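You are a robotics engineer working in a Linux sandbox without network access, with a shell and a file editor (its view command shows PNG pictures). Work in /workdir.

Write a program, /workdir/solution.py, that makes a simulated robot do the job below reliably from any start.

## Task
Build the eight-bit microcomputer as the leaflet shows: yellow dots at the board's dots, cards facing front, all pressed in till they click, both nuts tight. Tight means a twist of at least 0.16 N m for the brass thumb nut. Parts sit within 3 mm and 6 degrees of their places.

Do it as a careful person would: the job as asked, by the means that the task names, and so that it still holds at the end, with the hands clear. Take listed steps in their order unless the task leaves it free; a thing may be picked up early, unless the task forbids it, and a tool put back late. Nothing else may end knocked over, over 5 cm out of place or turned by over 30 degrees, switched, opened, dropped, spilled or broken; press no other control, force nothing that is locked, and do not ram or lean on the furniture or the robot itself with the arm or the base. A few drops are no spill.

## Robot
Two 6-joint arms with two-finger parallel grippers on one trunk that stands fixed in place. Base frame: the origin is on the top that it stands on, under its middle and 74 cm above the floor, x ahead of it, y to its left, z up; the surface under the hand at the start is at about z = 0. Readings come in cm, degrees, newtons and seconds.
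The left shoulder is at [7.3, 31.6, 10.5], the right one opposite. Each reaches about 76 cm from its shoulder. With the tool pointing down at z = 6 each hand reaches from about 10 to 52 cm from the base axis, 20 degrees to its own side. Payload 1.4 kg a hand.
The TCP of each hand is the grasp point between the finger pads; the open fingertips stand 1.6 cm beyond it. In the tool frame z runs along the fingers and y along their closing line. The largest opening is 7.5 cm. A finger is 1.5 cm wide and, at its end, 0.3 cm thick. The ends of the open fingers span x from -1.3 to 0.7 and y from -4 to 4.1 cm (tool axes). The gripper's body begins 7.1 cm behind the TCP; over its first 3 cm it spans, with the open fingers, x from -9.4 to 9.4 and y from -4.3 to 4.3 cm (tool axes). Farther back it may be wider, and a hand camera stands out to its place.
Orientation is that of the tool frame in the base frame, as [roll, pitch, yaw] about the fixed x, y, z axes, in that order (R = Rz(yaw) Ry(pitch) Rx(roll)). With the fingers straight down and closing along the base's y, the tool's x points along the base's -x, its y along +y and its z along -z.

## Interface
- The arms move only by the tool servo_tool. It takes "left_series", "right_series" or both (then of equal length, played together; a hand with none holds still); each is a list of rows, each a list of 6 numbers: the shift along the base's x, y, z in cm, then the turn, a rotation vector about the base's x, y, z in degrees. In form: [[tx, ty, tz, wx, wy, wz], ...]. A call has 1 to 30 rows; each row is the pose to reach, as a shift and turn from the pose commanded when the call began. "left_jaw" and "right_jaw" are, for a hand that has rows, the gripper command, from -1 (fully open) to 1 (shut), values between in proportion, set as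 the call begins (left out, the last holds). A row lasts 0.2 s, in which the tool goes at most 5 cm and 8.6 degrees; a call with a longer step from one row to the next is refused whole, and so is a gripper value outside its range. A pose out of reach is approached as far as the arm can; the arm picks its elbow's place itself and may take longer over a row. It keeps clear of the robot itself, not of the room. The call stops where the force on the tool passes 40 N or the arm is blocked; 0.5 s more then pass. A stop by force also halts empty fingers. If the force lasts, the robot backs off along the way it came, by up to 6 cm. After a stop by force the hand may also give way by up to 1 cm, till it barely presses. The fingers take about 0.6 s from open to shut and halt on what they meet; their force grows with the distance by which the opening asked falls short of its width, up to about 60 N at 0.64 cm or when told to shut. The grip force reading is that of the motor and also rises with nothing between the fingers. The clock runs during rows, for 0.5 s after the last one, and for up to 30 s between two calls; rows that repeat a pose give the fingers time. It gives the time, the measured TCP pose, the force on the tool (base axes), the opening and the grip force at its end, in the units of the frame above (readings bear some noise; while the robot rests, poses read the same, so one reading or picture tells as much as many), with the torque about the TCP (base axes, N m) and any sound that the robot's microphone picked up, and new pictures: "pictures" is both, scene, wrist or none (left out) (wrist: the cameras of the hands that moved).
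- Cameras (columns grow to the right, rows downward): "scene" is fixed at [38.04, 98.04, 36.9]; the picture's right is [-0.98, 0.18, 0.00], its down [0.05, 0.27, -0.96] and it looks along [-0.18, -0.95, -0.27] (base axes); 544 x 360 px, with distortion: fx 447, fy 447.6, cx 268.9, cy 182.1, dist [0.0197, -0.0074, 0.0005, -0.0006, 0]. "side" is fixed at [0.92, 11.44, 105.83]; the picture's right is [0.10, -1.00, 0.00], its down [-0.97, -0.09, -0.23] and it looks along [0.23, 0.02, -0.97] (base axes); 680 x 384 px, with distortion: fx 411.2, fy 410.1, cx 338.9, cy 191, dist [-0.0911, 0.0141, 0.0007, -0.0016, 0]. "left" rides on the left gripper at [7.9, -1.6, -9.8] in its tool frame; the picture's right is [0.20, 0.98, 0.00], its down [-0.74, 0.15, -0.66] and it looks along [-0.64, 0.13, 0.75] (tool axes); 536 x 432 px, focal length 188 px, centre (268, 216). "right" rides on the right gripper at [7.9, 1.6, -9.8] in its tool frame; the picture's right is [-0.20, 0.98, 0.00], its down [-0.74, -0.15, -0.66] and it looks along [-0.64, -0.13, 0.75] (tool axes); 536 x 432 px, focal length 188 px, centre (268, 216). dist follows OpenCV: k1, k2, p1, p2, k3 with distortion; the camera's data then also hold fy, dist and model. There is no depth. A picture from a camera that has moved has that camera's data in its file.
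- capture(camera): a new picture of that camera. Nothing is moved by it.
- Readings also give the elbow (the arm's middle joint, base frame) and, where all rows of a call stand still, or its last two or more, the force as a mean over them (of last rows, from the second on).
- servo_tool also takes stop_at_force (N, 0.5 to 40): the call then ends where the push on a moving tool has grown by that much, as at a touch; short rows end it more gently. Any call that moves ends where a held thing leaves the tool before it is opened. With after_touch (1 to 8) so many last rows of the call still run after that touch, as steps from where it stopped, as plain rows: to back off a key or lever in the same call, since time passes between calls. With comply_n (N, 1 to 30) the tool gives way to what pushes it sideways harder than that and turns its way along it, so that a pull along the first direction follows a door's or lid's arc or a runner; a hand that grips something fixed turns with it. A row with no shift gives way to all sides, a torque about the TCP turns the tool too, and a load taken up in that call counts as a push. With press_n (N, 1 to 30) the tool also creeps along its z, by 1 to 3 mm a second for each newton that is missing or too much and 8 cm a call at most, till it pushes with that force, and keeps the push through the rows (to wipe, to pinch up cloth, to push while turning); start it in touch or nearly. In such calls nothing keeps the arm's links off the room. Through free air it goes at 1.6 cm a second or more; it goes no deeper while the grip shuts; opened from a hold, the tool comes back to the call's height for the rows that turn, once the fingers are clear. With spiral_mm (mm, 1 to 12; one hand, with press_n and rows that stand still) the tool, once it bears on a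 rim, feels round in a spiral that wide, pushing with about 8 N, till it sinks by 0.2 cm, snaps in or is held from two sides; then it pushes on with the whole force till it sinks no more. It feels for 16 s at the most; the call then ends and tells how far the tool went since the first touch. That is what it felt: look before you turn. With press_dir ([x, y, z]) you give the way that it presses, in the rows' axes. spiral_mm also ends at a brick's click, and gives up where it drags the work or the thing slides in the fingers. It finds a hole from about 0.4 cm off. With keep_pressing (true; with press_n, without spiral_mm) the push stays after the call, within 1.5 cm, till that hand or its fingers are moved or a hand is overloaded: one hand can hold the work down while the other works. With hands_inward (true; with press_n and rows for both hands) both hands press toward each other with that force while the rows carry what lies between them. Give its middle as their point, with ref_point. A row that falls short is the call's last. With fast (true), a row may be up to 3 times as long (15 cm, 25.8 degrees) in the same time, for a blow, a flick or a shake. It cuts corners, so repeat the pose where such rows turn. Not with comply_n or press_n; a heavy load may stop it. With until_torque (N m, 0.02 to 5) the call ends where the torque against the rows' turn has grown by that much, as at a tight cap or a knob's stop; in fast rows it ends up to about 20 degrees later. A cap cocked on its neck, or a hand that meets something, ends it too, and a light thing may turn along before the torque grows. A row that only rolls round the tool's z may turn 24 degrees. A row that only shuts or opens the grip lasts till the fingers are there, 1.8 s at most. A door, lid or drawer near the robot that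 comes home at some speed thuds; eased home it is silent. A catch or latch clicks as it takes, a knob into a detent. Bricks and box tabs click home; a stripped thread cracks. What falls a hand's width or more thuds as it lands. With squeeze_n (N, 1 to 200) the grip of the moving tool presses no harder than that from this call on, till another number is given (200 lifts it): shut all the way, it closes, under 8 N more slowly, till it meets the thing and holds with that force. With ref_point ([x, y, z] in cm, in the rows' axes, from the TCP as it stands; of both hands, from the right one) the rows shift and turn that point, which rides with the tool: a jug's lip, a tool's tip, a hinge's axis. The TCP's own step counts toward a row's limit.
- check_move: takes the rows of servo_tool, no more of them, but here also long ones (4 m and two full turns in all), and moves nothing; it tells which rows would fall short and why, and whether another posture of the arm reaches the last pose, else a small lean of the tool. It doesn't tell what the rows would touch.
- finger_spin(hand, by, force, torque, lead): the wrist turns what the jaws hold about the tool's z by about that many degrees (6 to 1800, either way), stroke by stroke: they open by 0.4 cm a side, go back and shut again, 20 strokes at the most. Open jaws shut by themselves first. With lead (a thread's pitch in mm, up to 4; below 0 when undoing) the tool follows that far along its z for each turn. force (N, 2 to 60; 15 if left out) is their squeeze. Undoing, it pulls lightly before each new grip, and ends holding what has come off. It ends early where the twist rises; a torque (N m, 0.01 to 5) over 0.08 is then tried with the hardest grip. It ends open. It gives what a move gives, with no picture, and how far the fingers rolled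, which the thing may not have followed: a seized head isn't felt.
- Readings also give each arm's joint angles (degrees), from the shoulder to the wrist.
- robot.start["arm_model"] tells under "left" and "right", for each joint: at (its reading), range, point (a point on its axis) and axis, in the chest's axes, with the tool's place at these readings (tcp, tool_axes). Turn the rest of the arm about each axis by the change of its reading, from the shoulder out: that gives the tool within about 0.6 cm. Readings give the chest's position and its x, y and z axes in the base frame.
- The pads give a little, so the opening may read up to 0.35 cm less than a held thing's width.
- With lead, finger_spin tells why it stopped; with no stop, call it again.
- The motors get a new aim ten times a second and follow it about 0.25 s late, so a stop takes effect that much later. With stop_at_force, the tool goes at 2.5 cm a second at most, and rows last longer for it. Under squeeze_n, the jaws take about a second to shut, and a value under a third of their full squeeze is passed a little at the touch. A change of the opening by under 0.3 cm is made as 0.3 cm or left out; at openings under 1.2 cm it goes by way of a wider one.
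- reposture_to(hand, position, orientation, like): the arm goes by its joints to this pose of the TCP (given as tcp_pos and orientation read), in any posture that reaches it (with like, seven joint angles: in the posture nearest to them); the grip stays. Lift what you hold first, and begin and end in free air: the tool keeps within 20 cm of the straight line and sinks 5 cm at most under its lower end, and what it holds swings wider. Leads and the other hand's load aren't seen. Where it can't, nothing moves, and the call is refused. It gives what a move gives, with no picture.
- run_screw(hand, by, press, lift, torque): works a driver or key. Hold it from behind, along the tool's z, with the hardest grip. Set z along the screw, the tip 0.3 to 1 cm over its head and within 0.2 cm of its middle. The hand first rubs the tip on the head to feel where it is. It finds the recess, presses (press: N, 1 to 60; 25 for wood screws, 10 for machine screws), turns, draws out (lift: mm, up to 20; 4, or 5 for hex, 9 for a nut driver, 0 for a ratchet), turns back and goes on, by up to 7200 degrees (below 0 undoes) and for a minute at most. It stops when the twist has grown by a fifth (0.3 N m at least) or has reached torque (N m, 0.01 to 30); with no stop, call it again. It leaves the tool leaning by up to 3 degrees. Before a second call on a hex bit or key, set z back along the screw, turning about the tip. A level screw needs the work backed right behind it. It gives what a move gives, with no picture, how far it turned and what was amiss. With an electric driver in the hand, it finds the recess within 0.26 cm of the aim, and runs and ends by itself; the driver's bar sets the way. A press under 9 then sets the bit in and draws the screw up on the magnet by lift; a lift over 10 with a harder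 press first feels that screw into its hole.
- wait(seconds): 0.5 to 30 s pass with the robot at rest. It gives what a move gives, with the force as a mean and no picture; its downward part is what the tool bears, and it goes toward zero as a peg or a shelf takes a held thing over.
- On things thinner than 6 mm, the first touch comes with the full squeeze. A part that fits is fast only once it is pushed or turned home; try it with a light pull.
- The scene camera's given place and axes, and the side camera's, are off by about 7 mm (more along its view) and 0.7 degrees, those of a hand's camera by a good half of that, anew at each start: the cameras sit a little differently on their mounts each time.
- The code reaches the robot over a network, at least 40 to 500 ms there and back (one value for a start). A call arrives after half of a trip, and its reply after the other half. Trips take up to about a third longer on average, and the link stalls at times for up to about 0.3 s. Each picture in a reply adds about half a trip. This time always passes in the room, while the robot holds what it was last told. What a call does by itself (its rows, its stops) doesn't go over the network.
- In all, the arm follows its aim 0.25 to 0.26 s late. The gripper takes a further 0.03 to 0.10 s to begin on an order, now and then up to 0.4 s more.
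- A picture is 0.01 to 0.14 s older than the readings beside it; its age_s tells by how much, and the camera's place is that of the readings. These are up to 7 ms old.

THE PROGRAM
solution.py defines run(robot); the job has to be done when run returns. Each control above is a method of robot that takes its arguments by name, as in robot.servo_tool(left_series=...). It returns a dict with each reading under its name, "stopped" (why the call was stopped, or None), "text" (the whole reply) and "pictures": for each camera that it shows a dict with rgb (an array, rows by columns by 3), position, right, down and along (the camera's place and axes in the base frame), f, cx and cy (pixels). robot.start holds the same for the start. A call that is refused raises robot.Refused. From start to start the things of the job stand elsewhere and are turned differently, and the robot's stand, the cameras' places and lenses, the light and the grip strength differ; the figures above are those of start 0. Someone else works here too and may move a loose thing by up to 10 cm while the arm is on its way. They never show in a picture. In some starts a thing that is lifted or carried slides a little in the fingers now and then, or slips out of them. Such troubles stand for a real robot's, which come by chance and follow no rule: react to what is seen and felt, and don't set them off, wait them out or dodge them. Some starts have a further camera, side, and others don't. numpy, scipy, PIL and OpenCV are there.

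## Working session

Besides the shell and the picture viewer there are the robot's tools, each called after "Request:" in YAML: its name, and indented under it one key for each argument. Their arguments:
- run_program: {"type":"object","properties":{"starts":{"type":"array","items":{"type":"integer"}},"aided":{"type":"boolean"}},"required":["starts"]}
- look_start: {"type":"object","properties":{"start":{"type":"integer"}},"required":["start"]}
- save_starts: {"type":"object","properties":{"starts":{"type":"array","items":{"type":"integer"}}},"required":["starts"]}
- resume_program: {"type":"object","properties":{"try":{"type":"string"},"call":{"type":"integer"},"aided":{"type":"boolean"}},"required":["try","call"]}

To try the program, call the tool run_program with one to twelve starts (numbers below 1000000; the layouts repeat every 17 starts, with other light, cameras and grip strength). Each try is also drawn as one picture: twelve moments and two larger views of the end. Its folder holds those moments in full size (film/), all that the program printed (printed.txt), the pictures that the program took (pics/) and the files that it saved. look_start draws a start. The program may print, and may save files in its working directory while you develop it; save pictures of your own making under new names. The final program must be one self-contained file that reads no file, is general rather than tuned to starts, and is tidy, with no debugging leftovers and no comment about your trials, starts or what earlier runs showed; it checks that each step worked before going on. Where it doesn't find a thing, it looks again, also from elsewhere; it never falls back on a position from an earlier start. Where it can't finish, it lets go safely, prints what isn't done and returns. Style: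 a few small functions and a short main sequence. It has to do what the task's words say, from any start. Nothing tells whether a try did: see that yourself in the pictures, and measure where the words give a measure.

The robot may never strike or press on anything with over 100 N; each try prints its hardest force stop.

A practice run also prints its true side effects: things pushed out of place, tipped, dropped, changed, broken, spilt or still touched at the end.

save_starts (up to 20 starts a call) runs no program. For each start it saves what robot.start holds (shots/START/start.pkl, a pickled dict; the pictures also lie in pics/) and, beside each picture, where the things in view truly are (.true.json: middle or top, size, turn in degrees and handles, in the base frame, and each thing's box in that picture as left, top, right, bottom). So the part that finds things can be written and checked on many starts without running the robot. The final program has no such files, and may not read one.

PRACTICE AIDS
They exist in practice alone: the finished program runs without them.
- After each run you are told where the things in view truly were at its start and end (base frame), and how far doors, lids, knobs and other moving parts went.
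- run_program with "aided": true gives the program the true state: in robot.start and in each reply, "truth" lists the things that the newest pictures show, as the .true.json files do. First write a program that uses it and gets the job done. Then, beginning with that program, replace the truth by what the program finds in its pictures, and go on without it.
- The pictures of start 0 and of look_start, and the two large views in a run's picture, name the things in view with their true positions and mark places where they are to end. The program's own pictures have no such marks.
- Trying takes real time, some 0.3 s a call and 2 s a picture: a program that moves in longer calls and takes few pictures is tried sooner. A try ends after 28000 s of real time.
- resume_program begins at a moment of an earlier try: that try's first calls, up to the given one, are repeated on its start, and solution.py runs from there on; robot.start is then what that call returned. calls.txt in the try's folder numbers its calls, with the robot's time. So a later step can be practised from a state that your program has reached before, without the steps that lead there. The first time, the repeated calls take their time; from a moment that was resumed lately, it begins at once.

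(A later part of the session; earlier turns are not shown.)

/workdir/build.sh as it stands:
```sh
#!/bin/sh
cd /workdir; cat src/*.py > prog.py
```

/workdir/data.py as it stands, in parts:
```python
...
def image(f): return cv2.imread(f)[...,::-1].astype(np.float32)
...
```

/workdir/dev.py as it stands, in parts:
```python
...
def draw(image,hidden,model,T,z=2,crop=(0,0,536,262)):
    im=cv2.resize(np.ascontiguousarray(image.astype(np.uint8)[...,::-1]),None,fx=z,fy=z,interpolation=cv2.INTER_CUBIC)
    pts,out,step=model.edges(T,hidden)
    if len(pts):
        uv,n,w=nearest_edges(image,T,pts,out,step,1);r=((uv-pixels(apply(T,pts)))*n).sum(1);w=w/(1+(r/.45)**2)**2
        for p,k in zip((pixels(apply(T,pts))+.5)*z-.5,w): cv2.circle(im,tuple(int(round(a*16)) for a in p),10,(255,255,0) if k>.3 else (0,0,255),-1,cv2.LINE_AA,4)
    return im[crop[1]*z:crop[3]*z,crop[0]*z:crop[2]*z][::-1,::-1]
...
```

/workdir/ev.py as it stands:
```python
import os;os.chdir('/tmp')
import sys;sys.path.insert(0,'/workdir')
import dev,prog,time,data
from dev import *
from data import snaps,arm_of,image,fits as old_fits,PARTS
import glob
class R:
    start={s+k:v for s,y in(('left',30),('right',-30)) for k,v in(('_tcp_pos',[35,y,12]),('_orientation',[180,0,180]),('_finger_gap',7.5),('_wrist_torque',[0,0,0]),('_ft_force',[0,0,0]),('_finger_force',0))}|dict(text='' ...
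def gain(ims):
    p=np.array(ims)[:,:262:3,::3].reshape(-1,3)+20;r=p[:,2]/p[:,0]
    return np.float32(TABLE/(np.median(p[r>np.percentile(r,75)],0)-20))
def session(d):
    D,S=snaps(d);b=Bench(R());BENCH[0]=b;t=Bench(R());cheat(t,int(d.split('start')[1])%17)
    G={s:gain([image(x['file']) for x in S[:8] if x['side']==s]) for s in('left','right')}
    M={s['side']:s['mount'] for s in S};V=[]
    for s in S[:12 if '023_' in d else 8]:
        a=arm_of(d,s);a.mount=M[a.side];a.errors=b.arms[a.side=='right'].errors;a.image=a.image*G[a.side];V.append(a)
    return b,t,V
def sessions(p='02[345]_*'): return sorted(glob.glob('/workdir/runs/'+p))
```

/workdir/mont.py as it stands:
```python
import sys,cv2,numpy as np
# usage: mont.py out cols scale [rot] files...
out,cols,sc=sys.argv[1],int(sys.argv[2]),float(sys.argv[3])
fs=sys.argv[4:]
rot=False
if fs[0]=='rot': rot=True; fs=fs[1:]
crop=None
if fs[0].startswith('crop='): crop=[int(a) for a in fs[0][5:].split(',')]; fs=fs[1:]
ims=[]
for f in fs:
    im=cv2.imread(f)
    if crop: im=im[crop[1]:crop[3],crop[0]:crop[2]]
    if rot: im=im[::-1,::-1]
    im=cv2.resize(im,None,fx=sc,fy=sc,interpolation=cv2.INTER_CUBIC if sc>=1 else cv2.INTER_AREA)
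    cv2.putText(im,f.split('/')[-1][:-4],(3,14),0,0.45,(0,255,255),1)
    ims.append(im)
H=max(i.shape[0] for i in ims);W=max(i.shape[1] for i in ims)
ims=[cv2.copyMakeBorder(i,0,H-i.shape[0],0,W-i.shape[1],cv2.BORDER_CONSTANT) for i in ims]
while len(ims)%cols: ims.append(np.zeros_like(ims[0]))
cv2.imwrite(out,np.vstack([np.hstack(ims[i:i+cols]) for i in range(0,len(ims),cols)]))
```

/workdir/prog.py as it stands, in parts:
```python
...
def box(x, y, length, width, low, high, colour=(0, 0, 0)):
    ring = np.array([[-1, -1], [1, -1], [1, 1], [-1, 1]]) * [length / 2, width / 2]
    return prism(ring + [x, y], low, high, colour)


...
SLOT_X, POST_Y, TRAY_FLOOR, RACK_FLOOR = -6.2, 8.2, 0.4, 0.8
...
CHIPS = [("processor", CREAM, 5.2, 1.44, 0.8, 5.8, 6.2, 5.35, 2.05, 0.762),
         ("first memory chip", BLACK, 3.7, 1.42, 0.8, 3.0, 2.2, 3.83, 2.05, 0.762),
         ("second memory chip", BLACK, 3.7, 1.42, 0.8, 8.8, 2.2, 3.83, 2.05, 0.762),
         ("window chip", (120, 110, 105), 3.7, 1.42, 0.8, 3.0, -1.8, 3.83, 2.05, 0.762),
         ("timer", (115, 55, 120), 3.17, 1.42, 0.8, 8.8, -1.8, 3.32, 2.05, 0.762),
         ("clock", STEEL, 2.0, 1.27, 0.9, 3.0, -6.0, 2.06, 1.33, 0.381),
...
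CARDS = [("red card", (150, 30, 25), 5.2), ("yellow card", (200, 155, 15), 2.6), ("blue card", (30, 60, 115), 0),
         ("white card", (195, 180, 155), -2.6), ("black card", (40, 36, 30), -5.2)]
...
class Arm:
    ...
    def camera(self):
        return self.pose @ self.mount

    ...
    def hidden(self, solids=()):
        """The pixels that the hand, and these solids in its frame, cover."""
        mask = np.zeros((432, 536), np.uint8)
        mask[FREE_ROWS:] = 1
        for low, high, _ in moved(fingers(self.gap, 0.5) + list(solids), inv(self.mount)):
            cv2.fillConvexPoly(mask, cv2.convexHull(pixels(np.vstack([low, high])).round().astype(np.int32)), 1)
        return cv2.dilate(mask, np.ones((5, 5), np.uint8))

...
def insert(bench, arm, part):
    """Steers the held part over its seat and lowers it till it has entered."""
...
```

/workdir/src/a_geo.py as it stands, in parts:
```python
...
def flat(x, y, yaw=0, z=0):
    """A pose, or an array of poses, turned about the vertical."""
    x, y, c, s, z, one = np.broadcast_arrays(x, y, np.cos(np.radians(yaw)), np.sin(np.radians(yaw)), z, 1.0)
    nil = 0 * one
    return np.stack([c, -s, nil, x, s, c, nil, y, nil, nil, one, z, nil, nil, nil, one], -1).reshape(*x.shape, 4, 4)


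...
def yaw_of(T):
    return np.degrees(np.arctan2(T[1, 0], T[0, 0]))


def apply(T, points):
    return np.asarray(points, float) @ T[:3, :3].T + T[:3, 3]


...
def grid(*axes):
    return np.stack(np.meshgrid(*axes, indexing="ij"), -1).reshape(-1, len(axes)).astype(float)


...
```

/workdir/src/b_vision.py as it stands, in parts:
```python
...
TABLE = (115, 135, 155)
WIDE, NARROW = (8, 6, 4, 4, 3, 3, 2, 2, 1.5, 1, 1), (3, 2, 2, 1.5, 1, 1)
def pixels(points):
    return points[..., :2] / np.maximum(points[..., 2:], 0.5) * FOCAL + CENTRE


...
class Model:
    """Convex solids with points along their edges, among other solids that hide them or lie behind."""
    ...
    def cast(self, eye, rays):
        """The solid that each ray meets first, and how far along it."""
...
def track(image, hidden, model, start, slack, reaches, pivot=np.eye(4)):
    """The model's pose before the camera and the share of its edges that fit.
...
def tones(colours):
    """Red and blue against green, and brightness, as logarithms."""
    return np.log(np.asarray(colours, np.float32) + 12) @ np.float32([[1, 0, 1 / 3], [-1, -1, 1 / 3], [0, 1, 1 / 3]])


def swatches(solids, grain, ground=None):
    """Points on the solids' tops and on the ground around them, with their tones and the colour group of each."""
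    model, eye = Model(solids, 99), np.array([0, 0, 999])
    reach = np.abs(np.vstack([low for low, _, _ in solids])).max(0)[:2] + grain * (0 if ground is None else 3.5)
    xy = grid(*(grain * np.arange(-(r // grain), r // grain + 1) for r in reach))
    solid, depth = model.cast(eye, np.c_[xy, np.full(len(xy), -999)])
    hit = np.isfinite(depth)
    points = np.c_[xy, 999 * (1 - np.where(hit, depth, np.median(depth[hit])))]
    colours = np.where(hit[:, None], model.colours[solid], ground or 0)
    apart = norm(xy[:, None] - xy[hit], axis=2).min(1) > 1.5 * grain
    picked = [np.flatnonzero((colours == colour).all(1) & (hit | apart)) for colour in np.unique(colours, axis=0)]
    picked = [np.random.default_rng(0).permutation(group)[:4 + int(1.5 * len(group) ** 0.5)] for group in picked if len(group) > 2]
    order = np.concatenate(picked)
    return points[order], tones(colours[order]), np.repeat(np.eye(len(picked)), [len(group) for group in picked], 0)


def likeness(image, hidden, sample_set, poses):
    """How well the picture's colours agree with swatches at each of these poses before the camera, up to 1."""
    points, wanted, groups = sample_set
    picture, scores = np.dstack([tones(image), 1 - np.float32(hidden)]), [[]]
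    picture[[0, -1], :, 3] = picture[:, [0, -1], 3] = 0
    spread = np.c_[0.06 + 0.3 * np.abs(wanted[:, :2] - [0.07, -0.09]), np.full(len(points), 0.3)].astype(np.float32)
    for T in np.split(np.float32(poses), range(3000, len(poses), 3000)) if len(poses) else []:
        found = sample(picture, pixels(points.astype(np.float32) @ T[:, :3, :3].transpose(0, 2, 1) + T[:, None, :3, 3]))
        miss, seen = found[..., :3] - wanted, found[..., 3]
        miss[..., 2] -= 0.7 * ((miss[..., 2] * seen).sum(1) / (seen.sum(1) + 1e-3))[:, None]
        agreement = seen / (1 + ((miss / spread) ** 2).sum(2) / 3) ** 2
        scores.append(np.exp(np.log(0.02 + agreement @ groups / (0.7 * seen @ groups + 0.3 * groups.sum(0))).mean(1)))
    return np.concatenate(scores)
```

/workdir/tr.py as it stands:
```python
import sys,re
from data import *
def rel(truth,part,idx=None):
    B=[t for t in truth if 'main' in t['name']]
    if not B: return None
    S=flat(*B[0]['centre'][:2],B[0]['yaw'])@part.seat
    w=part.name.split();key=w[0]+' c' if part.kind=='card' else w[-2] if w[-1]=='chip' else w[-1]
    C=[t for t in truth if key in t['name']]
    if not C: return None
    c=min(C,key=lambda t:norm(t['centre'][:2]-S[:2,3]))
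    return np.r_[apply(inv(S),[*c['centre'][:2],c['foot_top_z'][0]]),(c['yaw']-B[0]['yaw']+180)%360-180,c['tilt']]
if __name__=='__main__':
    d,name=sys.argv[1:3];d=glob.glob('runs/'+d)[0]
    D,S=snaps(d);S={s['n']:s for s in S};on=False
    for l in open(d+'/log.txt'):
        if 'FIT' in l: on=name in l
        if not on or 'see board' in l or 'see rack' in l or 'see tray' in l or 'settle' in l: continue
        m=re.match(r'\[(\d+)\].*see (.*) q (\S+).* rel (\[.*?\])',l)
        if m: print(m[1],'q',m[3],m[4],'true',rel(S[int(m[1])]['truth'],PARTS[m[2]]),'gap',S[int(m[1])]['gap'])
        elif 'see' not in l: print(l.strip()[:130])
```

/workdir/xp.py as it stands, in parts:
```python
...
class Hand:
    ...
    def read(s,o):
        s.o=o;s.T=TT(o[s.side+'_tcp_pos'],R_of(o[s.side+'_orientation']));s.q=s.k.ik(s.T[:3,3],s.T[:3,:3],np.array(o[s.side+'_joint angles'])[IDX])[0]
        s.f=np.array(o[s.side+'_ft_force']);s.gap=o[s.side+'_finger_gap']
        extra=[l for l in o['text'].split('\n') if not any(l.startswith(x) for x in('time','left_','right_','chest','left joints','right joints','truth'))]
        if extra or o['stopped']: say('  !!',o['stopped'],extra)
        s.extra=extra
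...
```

```bash
cd /workdir && python3 - <<'E'
s=open('src/b_vision.py').read()
s=s.replace('''        agreement = seen / (1 + ((miss / spread) ** 2).sum(2) / 3) ** 2
        scores.append(np.exp(np.log(0.02 + agreement @ groups / (0.7 * seen @ groups + 0.3 * groups.sum(0))).mean(1)))
''','''        agreement = seen / (1 + ((miss / spread) ** 2).sum(2) / 3) ** 2 + 0.1 * (1 - seen)
        scores.append(np.exp(np.log(0.02 + agreement @ groups / groups.sum(0)).mean(1)))
''')
open('src/b_vision.py','w').write(s)
E
./build.sh; cat > /tmp/a.py <<'E'
import sys;sys.path.insert(0,'/workdir')
from ev import *
PCB=(44,83,51)
S=dict(board=(swatches([box(0,0,24.55,18.35,0,1.4,PCB)]+[box(SLOT_X,y,7.65,1.21,1.4,2.6,(150,138,115)) for *_,y in CARDS]+[box(c[5],c[6],c[7],c[8],1.4,1.83,(55,50,42)) for c in CHIPS],.6,TABLE),1.2,360,8),
 tray=(swatches([box(0,0,17.8,25.8,0,.4,(178,163,146))],.6,TABLE),1.5,180,8),
 bar=(swatches([box(0,0,1.8,18.6,0,1,(142,133,128))],.35,TABLE),.8,180,5))
for d in sessions()[int(sys.argv[1])::2]:
    b,t,V=session(d);out=[];t0=time.time()
    for n,(sw,step,full,dy) in S.items():
        G=grid(np.arange(5,56,step),np.arange(-45,66,step),np.arange(0,full,dy));P=flat(*G.T);th=dict(board=t.board,tray=t.tray,bar=t.parts[12])[n];tr=th.pose
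        C=[]
        for v in V[:8]:
            c=apply(inv(v.camera),P[:,:3,3]);i=np.flatnonzero((np.abs(pixels(c)-[268,140])<[268,140]).all(1)&(norm(c,axis=1)<45)&(c[:,2]>5))
            s=likeness(v.image,v.hidden(),sw,inv(v.camera)@P[i])
            for _ in range(3):
                k=s.argmax();C.append((s[k],v,P[i[k]]));s[(norm(G[i,:2]-G[i[k],:2],axis=1)<3)&(np.abs((G[i,2]-G[i[k],2]+full/2)%full-full/2)<20)]=0
        R2=[]
        for s,v,T in sorted(C,key=lambda c:-c[0])[:8]:
            T2,q=track(v.image,v.hidden(),th.model,inv(v.camera)@T,(2,2,1.5,3,3,5) if n!='bar' else (2,2,1,1,1,5),WIDE);W=v.camera@T2
            good=norm(W[:2,3]-tr[:2,3])<4 and abs((yaw_of(W)-yaw_of(tr)+full/2)%full-full/2)<9
            s2=likeness(v.image,v.hidden(),sw,T2[None])[0];R2.append((s2*q**.5,s,s2,q,good))
        g=max([r for r in R2 if r[-1]],default=[0]*5);w=max([r for r in R2 if not r[-1]],default=[0]*5)
        out.append('%s %s/%s%s'%(n,np.array(g[:4]),np.array(w[:4]),' XX' if w[0]>g[0] else ''))
    print(d[-2:],*out,flush=True)
E
export OMP_NUM_THREADS=1; python3 /tmp/a.py 0 > /tmp/o0 & python3 /tmp/a.py 1 > /tmp/o1; wait; sort /tmp/o0 /tmp/o1 | sed 's/0\././g'
```

```text
17 board [.35 .43 .51 .48]/[.08 .33 .29 .07] tray [.45 .69 .64 .5 ]/[.46 .65 .68 .45] XX bar [.57 .77 .8  .5 ]/[.44 .67 .74 .35]
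19 board [.33 .4  .45 .55]/[.11 .34 .36 .1 ] tray [.51 .71 .68 .56]/[.4  .77 .76 .28] bar [.25 .69 .69 .13]/[.34 .57 .57 .36] XX
20 board [.33 .38 .43 .59]/[.1  .36 .28 .12] tray [.59 .73 .79 .56]/[.42 .69 .69 .37] bar [.51 .73 .68 .56]/[.48 .75 .78 .39]
22 board [.39 .42 .5  .59]/[.13 .35 .37 .12] tray [.63 .71 .75 .71]/[.44 .7  .71 .39] bar [0 0 0 0]/[.43 .66 .69 .38] XX
23 board [.33 .42 .44 .56]/[.14 .31 .27 .25] tray [.6  .78 .73 .67]/[.34 .69 .63 .29] bar [.39 .78 .75 .27]/[.32 .67 .7  .22]
24 board [.36 .41 .47 .59]/[.29 .3  .41 .49] tray [.52 .65 .67 .6 ]/[.58 .73 .74 .62] XX bar [.51 .73 .73 .48]/[.43 .59 .59 .53]
25 board [.34 .33 .43 .61]/[.11 .33 .29 .15] tray [.61 .69 .73 .69]/[.41 .7  .68 .36] bar [.38 .7  .62 .38]/[.39 .71 .72 .3 ] XX
26 board [.39 .37 .5  .59]/[.1  .35 .34 .09] tray [.57 .68 .68 .71]/[.39 .69 .69 .31] bar [.57 .75 .77 .55]/[.2  .56 .37 .3 ]
29 board [.37 .44 .51 .53]/[.09 .34 .33 .07] tray [.41 .58 .49 .72]/[.37 .54 .52 .51] bar [0 0 0 0]/[.33 .59 .58 .32] XX
30 board [.41 .39 .51 .64]/[.13 .37 .39 .12] tray [.51 .58 .62 .67]/[.41 .65 .6  .47] bar [.42 .62 .57 .54]/[.31 .57 .57 .31]
34 board [.39 .41 .51 .58]/[.09 .31 .29 .09] tray [.58 .7  .66 .77]/[.42 .74 .72 .34] bar [.58 .76 .78 .56]/[.45 .7  .77 .34]
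35 board [.34 .42 .53 .41]/[.13 .36 .39 .11] tray [.55 .72 .8  .48]/[.4  .65 .66 .36] bar [.37 .6  .61 .37]/[.32 .55 .53 .37]
36 board [.34 .42 .47 .53]/[.14 .33 .31 .21] tray [.47 .76 .76 .37]/[.47 .65 .69 .47] XX bar [.22 .74 .58 .14]/[.37 .6  .62 .35] XX
37 board [.33 .39 .41 .64]/[.1  .33 .36 .09] tray [.58 .72 .77 .57]/[.44 .73 .72 .38] bar [.46 .68 .65 .51]/[.44 .74 .78 .32]
38 board [.37 .37 .46 .65]/[.12 .33 .27 .19] tray [.57 .73 .77 .55]/[.42 .69 .68 .39] bar [.48 .67 .66 .54]/[.39 .59 .66 .36]
39 board [.28 .38 .47 .36]/[.16 .37 .37 .19] tray [.42 .65 .66 .42]/[.33 .57 .55 .36] bar [.4  .66 .53 .59]/[.46 .76 .71 .41] XX
51 board [.32 .34 .43 .57]/[.09 .36 .31 .08] tray [.57 .66 .65 .77]/[.42 .7  .74 .32] bar [.58 .77 .79 .54]/[.43 .69 .78 .3 ]
52 board [.4  .46 .52 .59]/[.14 .39 .37 .14] tray [.57 .71 .79 .53]/[.44 .69 .71 .38] bar [.35 .6  .62 .33]/[.27 .63 .65 .17]
53 board [.36 .41 .48 .58]/[.1  .33 .31 .09] tray [.53 .69 .68 .63]/[.41 .76 .75 .29] bar [0 0 0 0]/[.37 .61 .63 .34] XX
54 board [.34 .43 .49 .49]/[.11 .36 .3  .14] tray [.59 .71 .78 .56]/[.42 .7  .7  .35] bar [.5  .75 .73 .47]/[.45 .73 .76 .34]
```

```bash
cd /workdir && python3 - <<'E'
s=open('src/b_vision.py').read()
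a=s.index("def swatches(");b=s.index("def likeness(")
s=s[:a]+'''def swatches(solids, grain, ground=None):
    """Points on the solids' tops, grouped by colour, and on the ground around them, grouped by side.

    Gives the points, their tones, their shares in each group and the groups' weights.
    """
    model, half = Model(solids, 99), np.abs(np.vstack([low for low, _, _ in solids])).max(0)[:2]
    xy = grid(*(grain * np.arange(-n, n + 1) for n in (half + 3.5 * grain) // grain))
    solid, depth = model.cast(np.array([0, 0, 999]), np.c_[xy, np.full(len(xy), -999)])
    hit, beyond = np.isfinite(depth), np.c_[xy - half, -xy - half]
    points = np.c_[xy, 999 * (1 - np.where(hit, depth, np.median(depth[hit])))]
    colours = np.where(hit[:, None], model.colours[solid], ground or 0)
    inner = [hit & (colours == colour).all(1) for colour in np.unique(colours[hit], axis=0)]
    outer = [(beyond[:, k] > 1.3 * grain) & ((beyond > 0).sum(1) == 1) for k in range(4 if ground else 0)]
    groups = [np.random.default_rng(0).permutation(np.flatnonzero(group))[:2 + int(group.sum() ** 0.5)] for group in inner + outer]
    weights = np.array([1 / len(inner)] * len(inner) + [0.2] * len(outer))
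    order, sizes = np.concatenate(groups), np.array([len(group) for group in groups])
    return points[order], tones(colours[order]), np.repeat(np.diag(1 / sizes), sizes, 0), weights / weights.sum()


'''+s[b:]
s=s.replace("points, wanted, groups = sample_set","points, wanted, shares, weights = sample_set")
s=s.replace("scores.append(np.exp(np.log(0.02 + agreement @ groups / groups.sum(0)).mean(1)))","scores.append(np.exp(np.log(0.02 + agreement @ shares) @ weights))")
open('src/b_vision.py','w').write(s)
E
./build.sh; export OMP_NUM_THREADS=1; python3 /tmp/a.py 0 > /tmp/o0 & python3 /tmp/a.py 1 > /tmp/o1; wait; sort /tmp/o0 /tmp/o1 | sed 's/0\././g'
```

```text
17 board [.38 .54 .56 .48]/[.09 .33 .38 .05] tray [.44 .66 .62 .5 ]/[.41 .68 .65 .4 ] bar [.58 .81 .82 .51]/[.28 .6  .48 .33]
19 board [.36 .48 .49 .55]/[.1  .33 .33 .1 ] tray [.5  .65 .67 .56]/[.34 .68 .65 .28] bar [.18 .61 .6  .09]/[.28 .66 .52 .29] XX
20 board [.36 .46 .56 .42]/[.09 .4  .4  .05] tray [.54 .72 .73 .56]/[.37 .61 .56 .43] bar [.45 .69 .65 .48]/[.41 .75 .68 .36]
22 board [.15 .38 .34 .19]/[.12 .34 .36 .1 ] tray [.61 .78 .78 .61]/[0 0 0 0] bar [0 0 0 0]/[.41 .63 .66 .38] XX
23 board [.34 .4  .45 .56]/[.11 .37 .35 .09] tray [.54 .71 .66 .67]/[.36 .71 .65 .31] bar [.45 .6  .79 .32]/[.24 .59 .51 .22]
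24 board [.39 .44 .51 .59]/[.31 .38 .44 .49] tray [.48 .62 .64 .55]/[.55 .7  .7  .62] XX bar [.41 .67 .6  .46]/[.39 .6  .51 .57]
25 board [.29 .38 .42 .5 ]/[.08 .34 .3  .08] tray [.57 .69 .68 .69]/[.37 .63 .61 .36] bar [.37 .7  .65 .33]/[.35 .72 .64 .3 ]
26 board [.45 .45 .58 .59]/[.11 .39 .39 .08] tray [.36 .64 .62 .33]/[.33 .62 .58 .31] bar [.57 .77 .77 .55]/[.34 .66 .52 .44]
29 board [.38 .54 .52 .53]/[.1  .4  .38 .07] tray [.33 .53 .39 .72]/[.19 .46 .43 .2 ] bar [0 0 0 0]/[.32 .51 .48 .45] XX
30 board [.38 .41 .5  .58]/[.11 .38 .38 .09] tray [.43 .57 .53 .67]/[.27 .51 .42 .42] bar [.42 .62 .58 .54]/[.28 .57 .44 .4 ]
34 board [.43 .55 .57 .58]/[.09 .38 .38 .06] tray [.46 .66 .56 .67]/[.43 .69 .66 .42] bar [.58 .79 .78 .56]/[.28 .6  .49 .32]
35 board [.38 .48 .59 .41]/[.08 .42 .38 .05] tray [.52 .73 .75 .48]/[.37 .63 .61 .37] bar [.39 .59 .64 .37]/[.28 .6  .63 .2 ]
36 board [.37 .49 .51 .52]/[.09 .34 .32 .08] tray [.43 .72 .7  .38]/[.24 .65 .55 .19] bar [.17 .6  .56 .09]/[.27 .59 .51 .29] XX
37 board [.39 .4  .54 .52]/[.12 .4  .37 .11] tray [.53 .68 .71 .57]/[.33 .61 .54 .39] bar [.43 .67 .64 .46]/[.39 .77 .67 .33]
38 board [.38 .4  .47 .65]/[.1  .34 .33 .1 ] tray [.59 .78 .77 .59]/[.37 .69 .6  .37] bar [.54 .72 .71 .56]/[.39 .7  .63 .38]
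39 board [.17 .31 .32 .3 ]/[.12 .35 .32 .14] tray [.44 .59 .65 .45]/[.17 .55 .51 .11] bar [.42 .63 .65 .42]/[.4  .72 .66 .36]
51 board [.44 .53 .58 .56]/[.1  .35 .37 .07] tray [.48 .67 .59 .67]/[.37 .67 .64 .33] bar [.59 .82 .8  .54]/[.34 .6  .58 .35]
52 board [.45 .49 .58 .59]/[.11 .44 .43 .07] tray [.55 .72 .75 .53]/[.38 .63 .6  .39] bar [.4  .67 .71 .32]/[.28 .56 .45 .39]
53 board [.4  .49 .53 .58]/[.09 .37 .29 .09] tray [.56 .69 .66 .72]/[.35 .7  .64 .29] bar [.15 .6  .49 .09]/[.27 .57 .48 .31] XX
54 board [.39 .5  .56 .49]/[.11 .4  .41 .08] tray [.54 .72 .72 .56]/[.35 .63 .54 .4 ] bar [.45 .7  .65 .47]/[.42 .75 .7  .36]
```

```bash
cd /workdir && python3 - <<'E'
s=open('/tmp/a.py').read()
s=s.replace("for d in sessions()[int(sys.argv[1])::2]:","IM=[]\nfor d in [x for x in sessions() if x[-2:] in sys.argv[1:]]:").replace("R2.append((s2*q**.5,s,s2,q,good))","R2.append((s2*q**.5,s,s2,q,draw(v.image.clip(0,255),v.hidden(),th.model,T2,1),good))")
s=s.replace("        out.append(","        if n!='board': IM+=[x[4] if x[0] else np.zeros((262,536,3),np.uint8) for x in(g,w)]\n        out.append(")
s+="cv2.imwrite('/workdir/v/m.png',cv2.resize(np.vstack([np.hstack(IM[i:i+4]) for i in range(0,len(IM),4)]),None,fx=.85,fy=.85,interpolation=cv2.INTER_AREA))"
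open('/tmp/b.py','w').write(s)
E
python3 /tmp/b.py 19 22 24 29 37 > /dev/null
```

```text
(no output)
```

View /workdir/v/m.png

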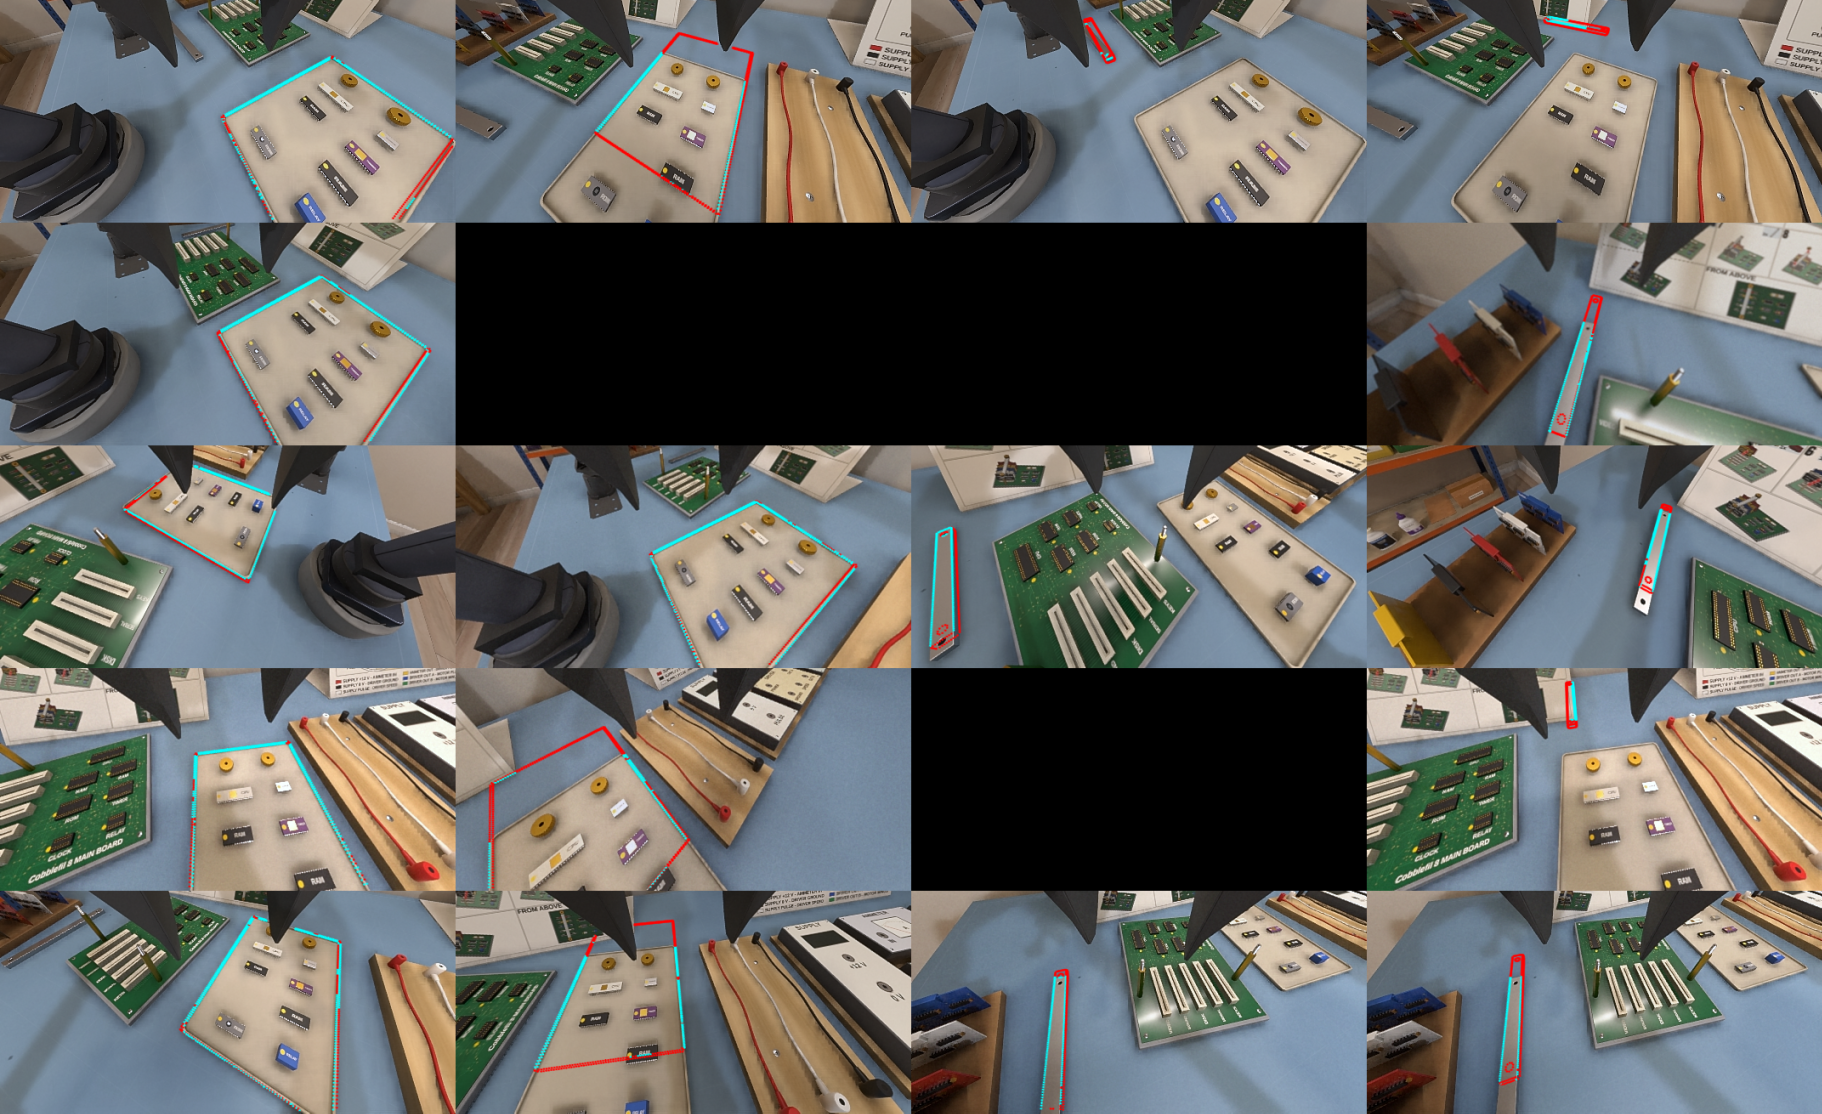

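```bash
cd /workdir && R=runs/024_start; python3 tr.py 024_start37 "FIT bar" | head -12; grep -B3 "SETBACK the board" ${R}34/log.txt ${R}37/log.txt | cut -c1-140; python3 mont.py v/m.png 3 0.58 $(ls ${R}37/*_bar.jpg | sed -n '1p;4p;7p') ${R}34/0652_board.jpg ${R}34/0671_board.jpg ${R}37/0051_board.jpg
```

```text
[762] FIT bar real 1049 cpu 60
[762]  plan bar left tilt 5 [-11.76   1.88 126.43  45.73  89.12  -5.65] None 0.2s
[762]  pick
[775]    grip 1.73 59.7
[776]  insert
779 q 0.35 [ -0.24   0.14   3.89  -0.38  -0.1  179.08] true [ -0.26   0.5    4.1  179.     0.  ] gap 1.73
781 q 0.38 [  0.2   -0.32   2.72   0.18   0.25 179.9 ] true [   0.22    0.06    2.9  -180.      0.  ] gap 1.73
785 q 0.35 [   0.01   -0.08    1.98   -0.03   -0.08 -179.83] true [   0.07    0.35    2.1  -180.      0.  ] gap 1.73
787 q 0.26 [   0.03   -0.06    1.6     2.45   -1.56 -179.95] true [  -0.04    0.43    1.8  -179.      1.  ] gap 1.73
791 q 0.23 [   0.12    0.01    2.47   -0.5     0.11 -179.89] true [   0.15    0.46    2.5  -179.      1.  ] gap 1.73
793 q 0.28 [ -0.03  -0.07   2.06  -0.06   0.13 179.95] true [  -0.04    0.43    2.1  -180.      1.  ] gap 1.73
795 q 0.24 [ -0.    -0.17   1.6   -2.09   1.76 179.91] true [  -0.04    0.43    1.8  -180.      1.  ] gap 1.73
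runs/024_start34/log.txt-[649]  tighten
runs/024_start34/log.txt-[649]  strokes left 150 tilt 15
runs/024_start34/log.txt-[652]    see board (24,) q 0.22 [-0.  0.  0.  0. -0.  0.]
runs/024_start34/log.txt:[652] SETBACK the board is not where it was
--
runs/024_start34/log.txt-[666]    grip 2.28 60.1
runs/024_start34/log.txt-[667]  insert
runs/024_start34/log.txt-[671]    see board (24,) q 0.07 [-0.  0.  0.  0. -0.  0.]
runs/024_start34/log.txt:[671] SETBACK the board is not where it was
--
runs/024_start37/log.txt-[49]    see board (24,) q 0.43 [ 0.14 -0.08 -0.06  0.16 -0.09  0.52]
runs/024_start37/log.txt-[49]    see processor q 0.25 [-0.   -0.   -0.    0.37  0.   -0.  ] rel [-0.15  0.08  3.08  0.59 -0.06 -0.43] true [
runs/024_start37/log.txt-[51]    see board (0,) q 0.23 [-0.  0.  0.  0. -0.  0.]
runs/024_start37/log.txt:[51] SETBACK the board is not where it was
```

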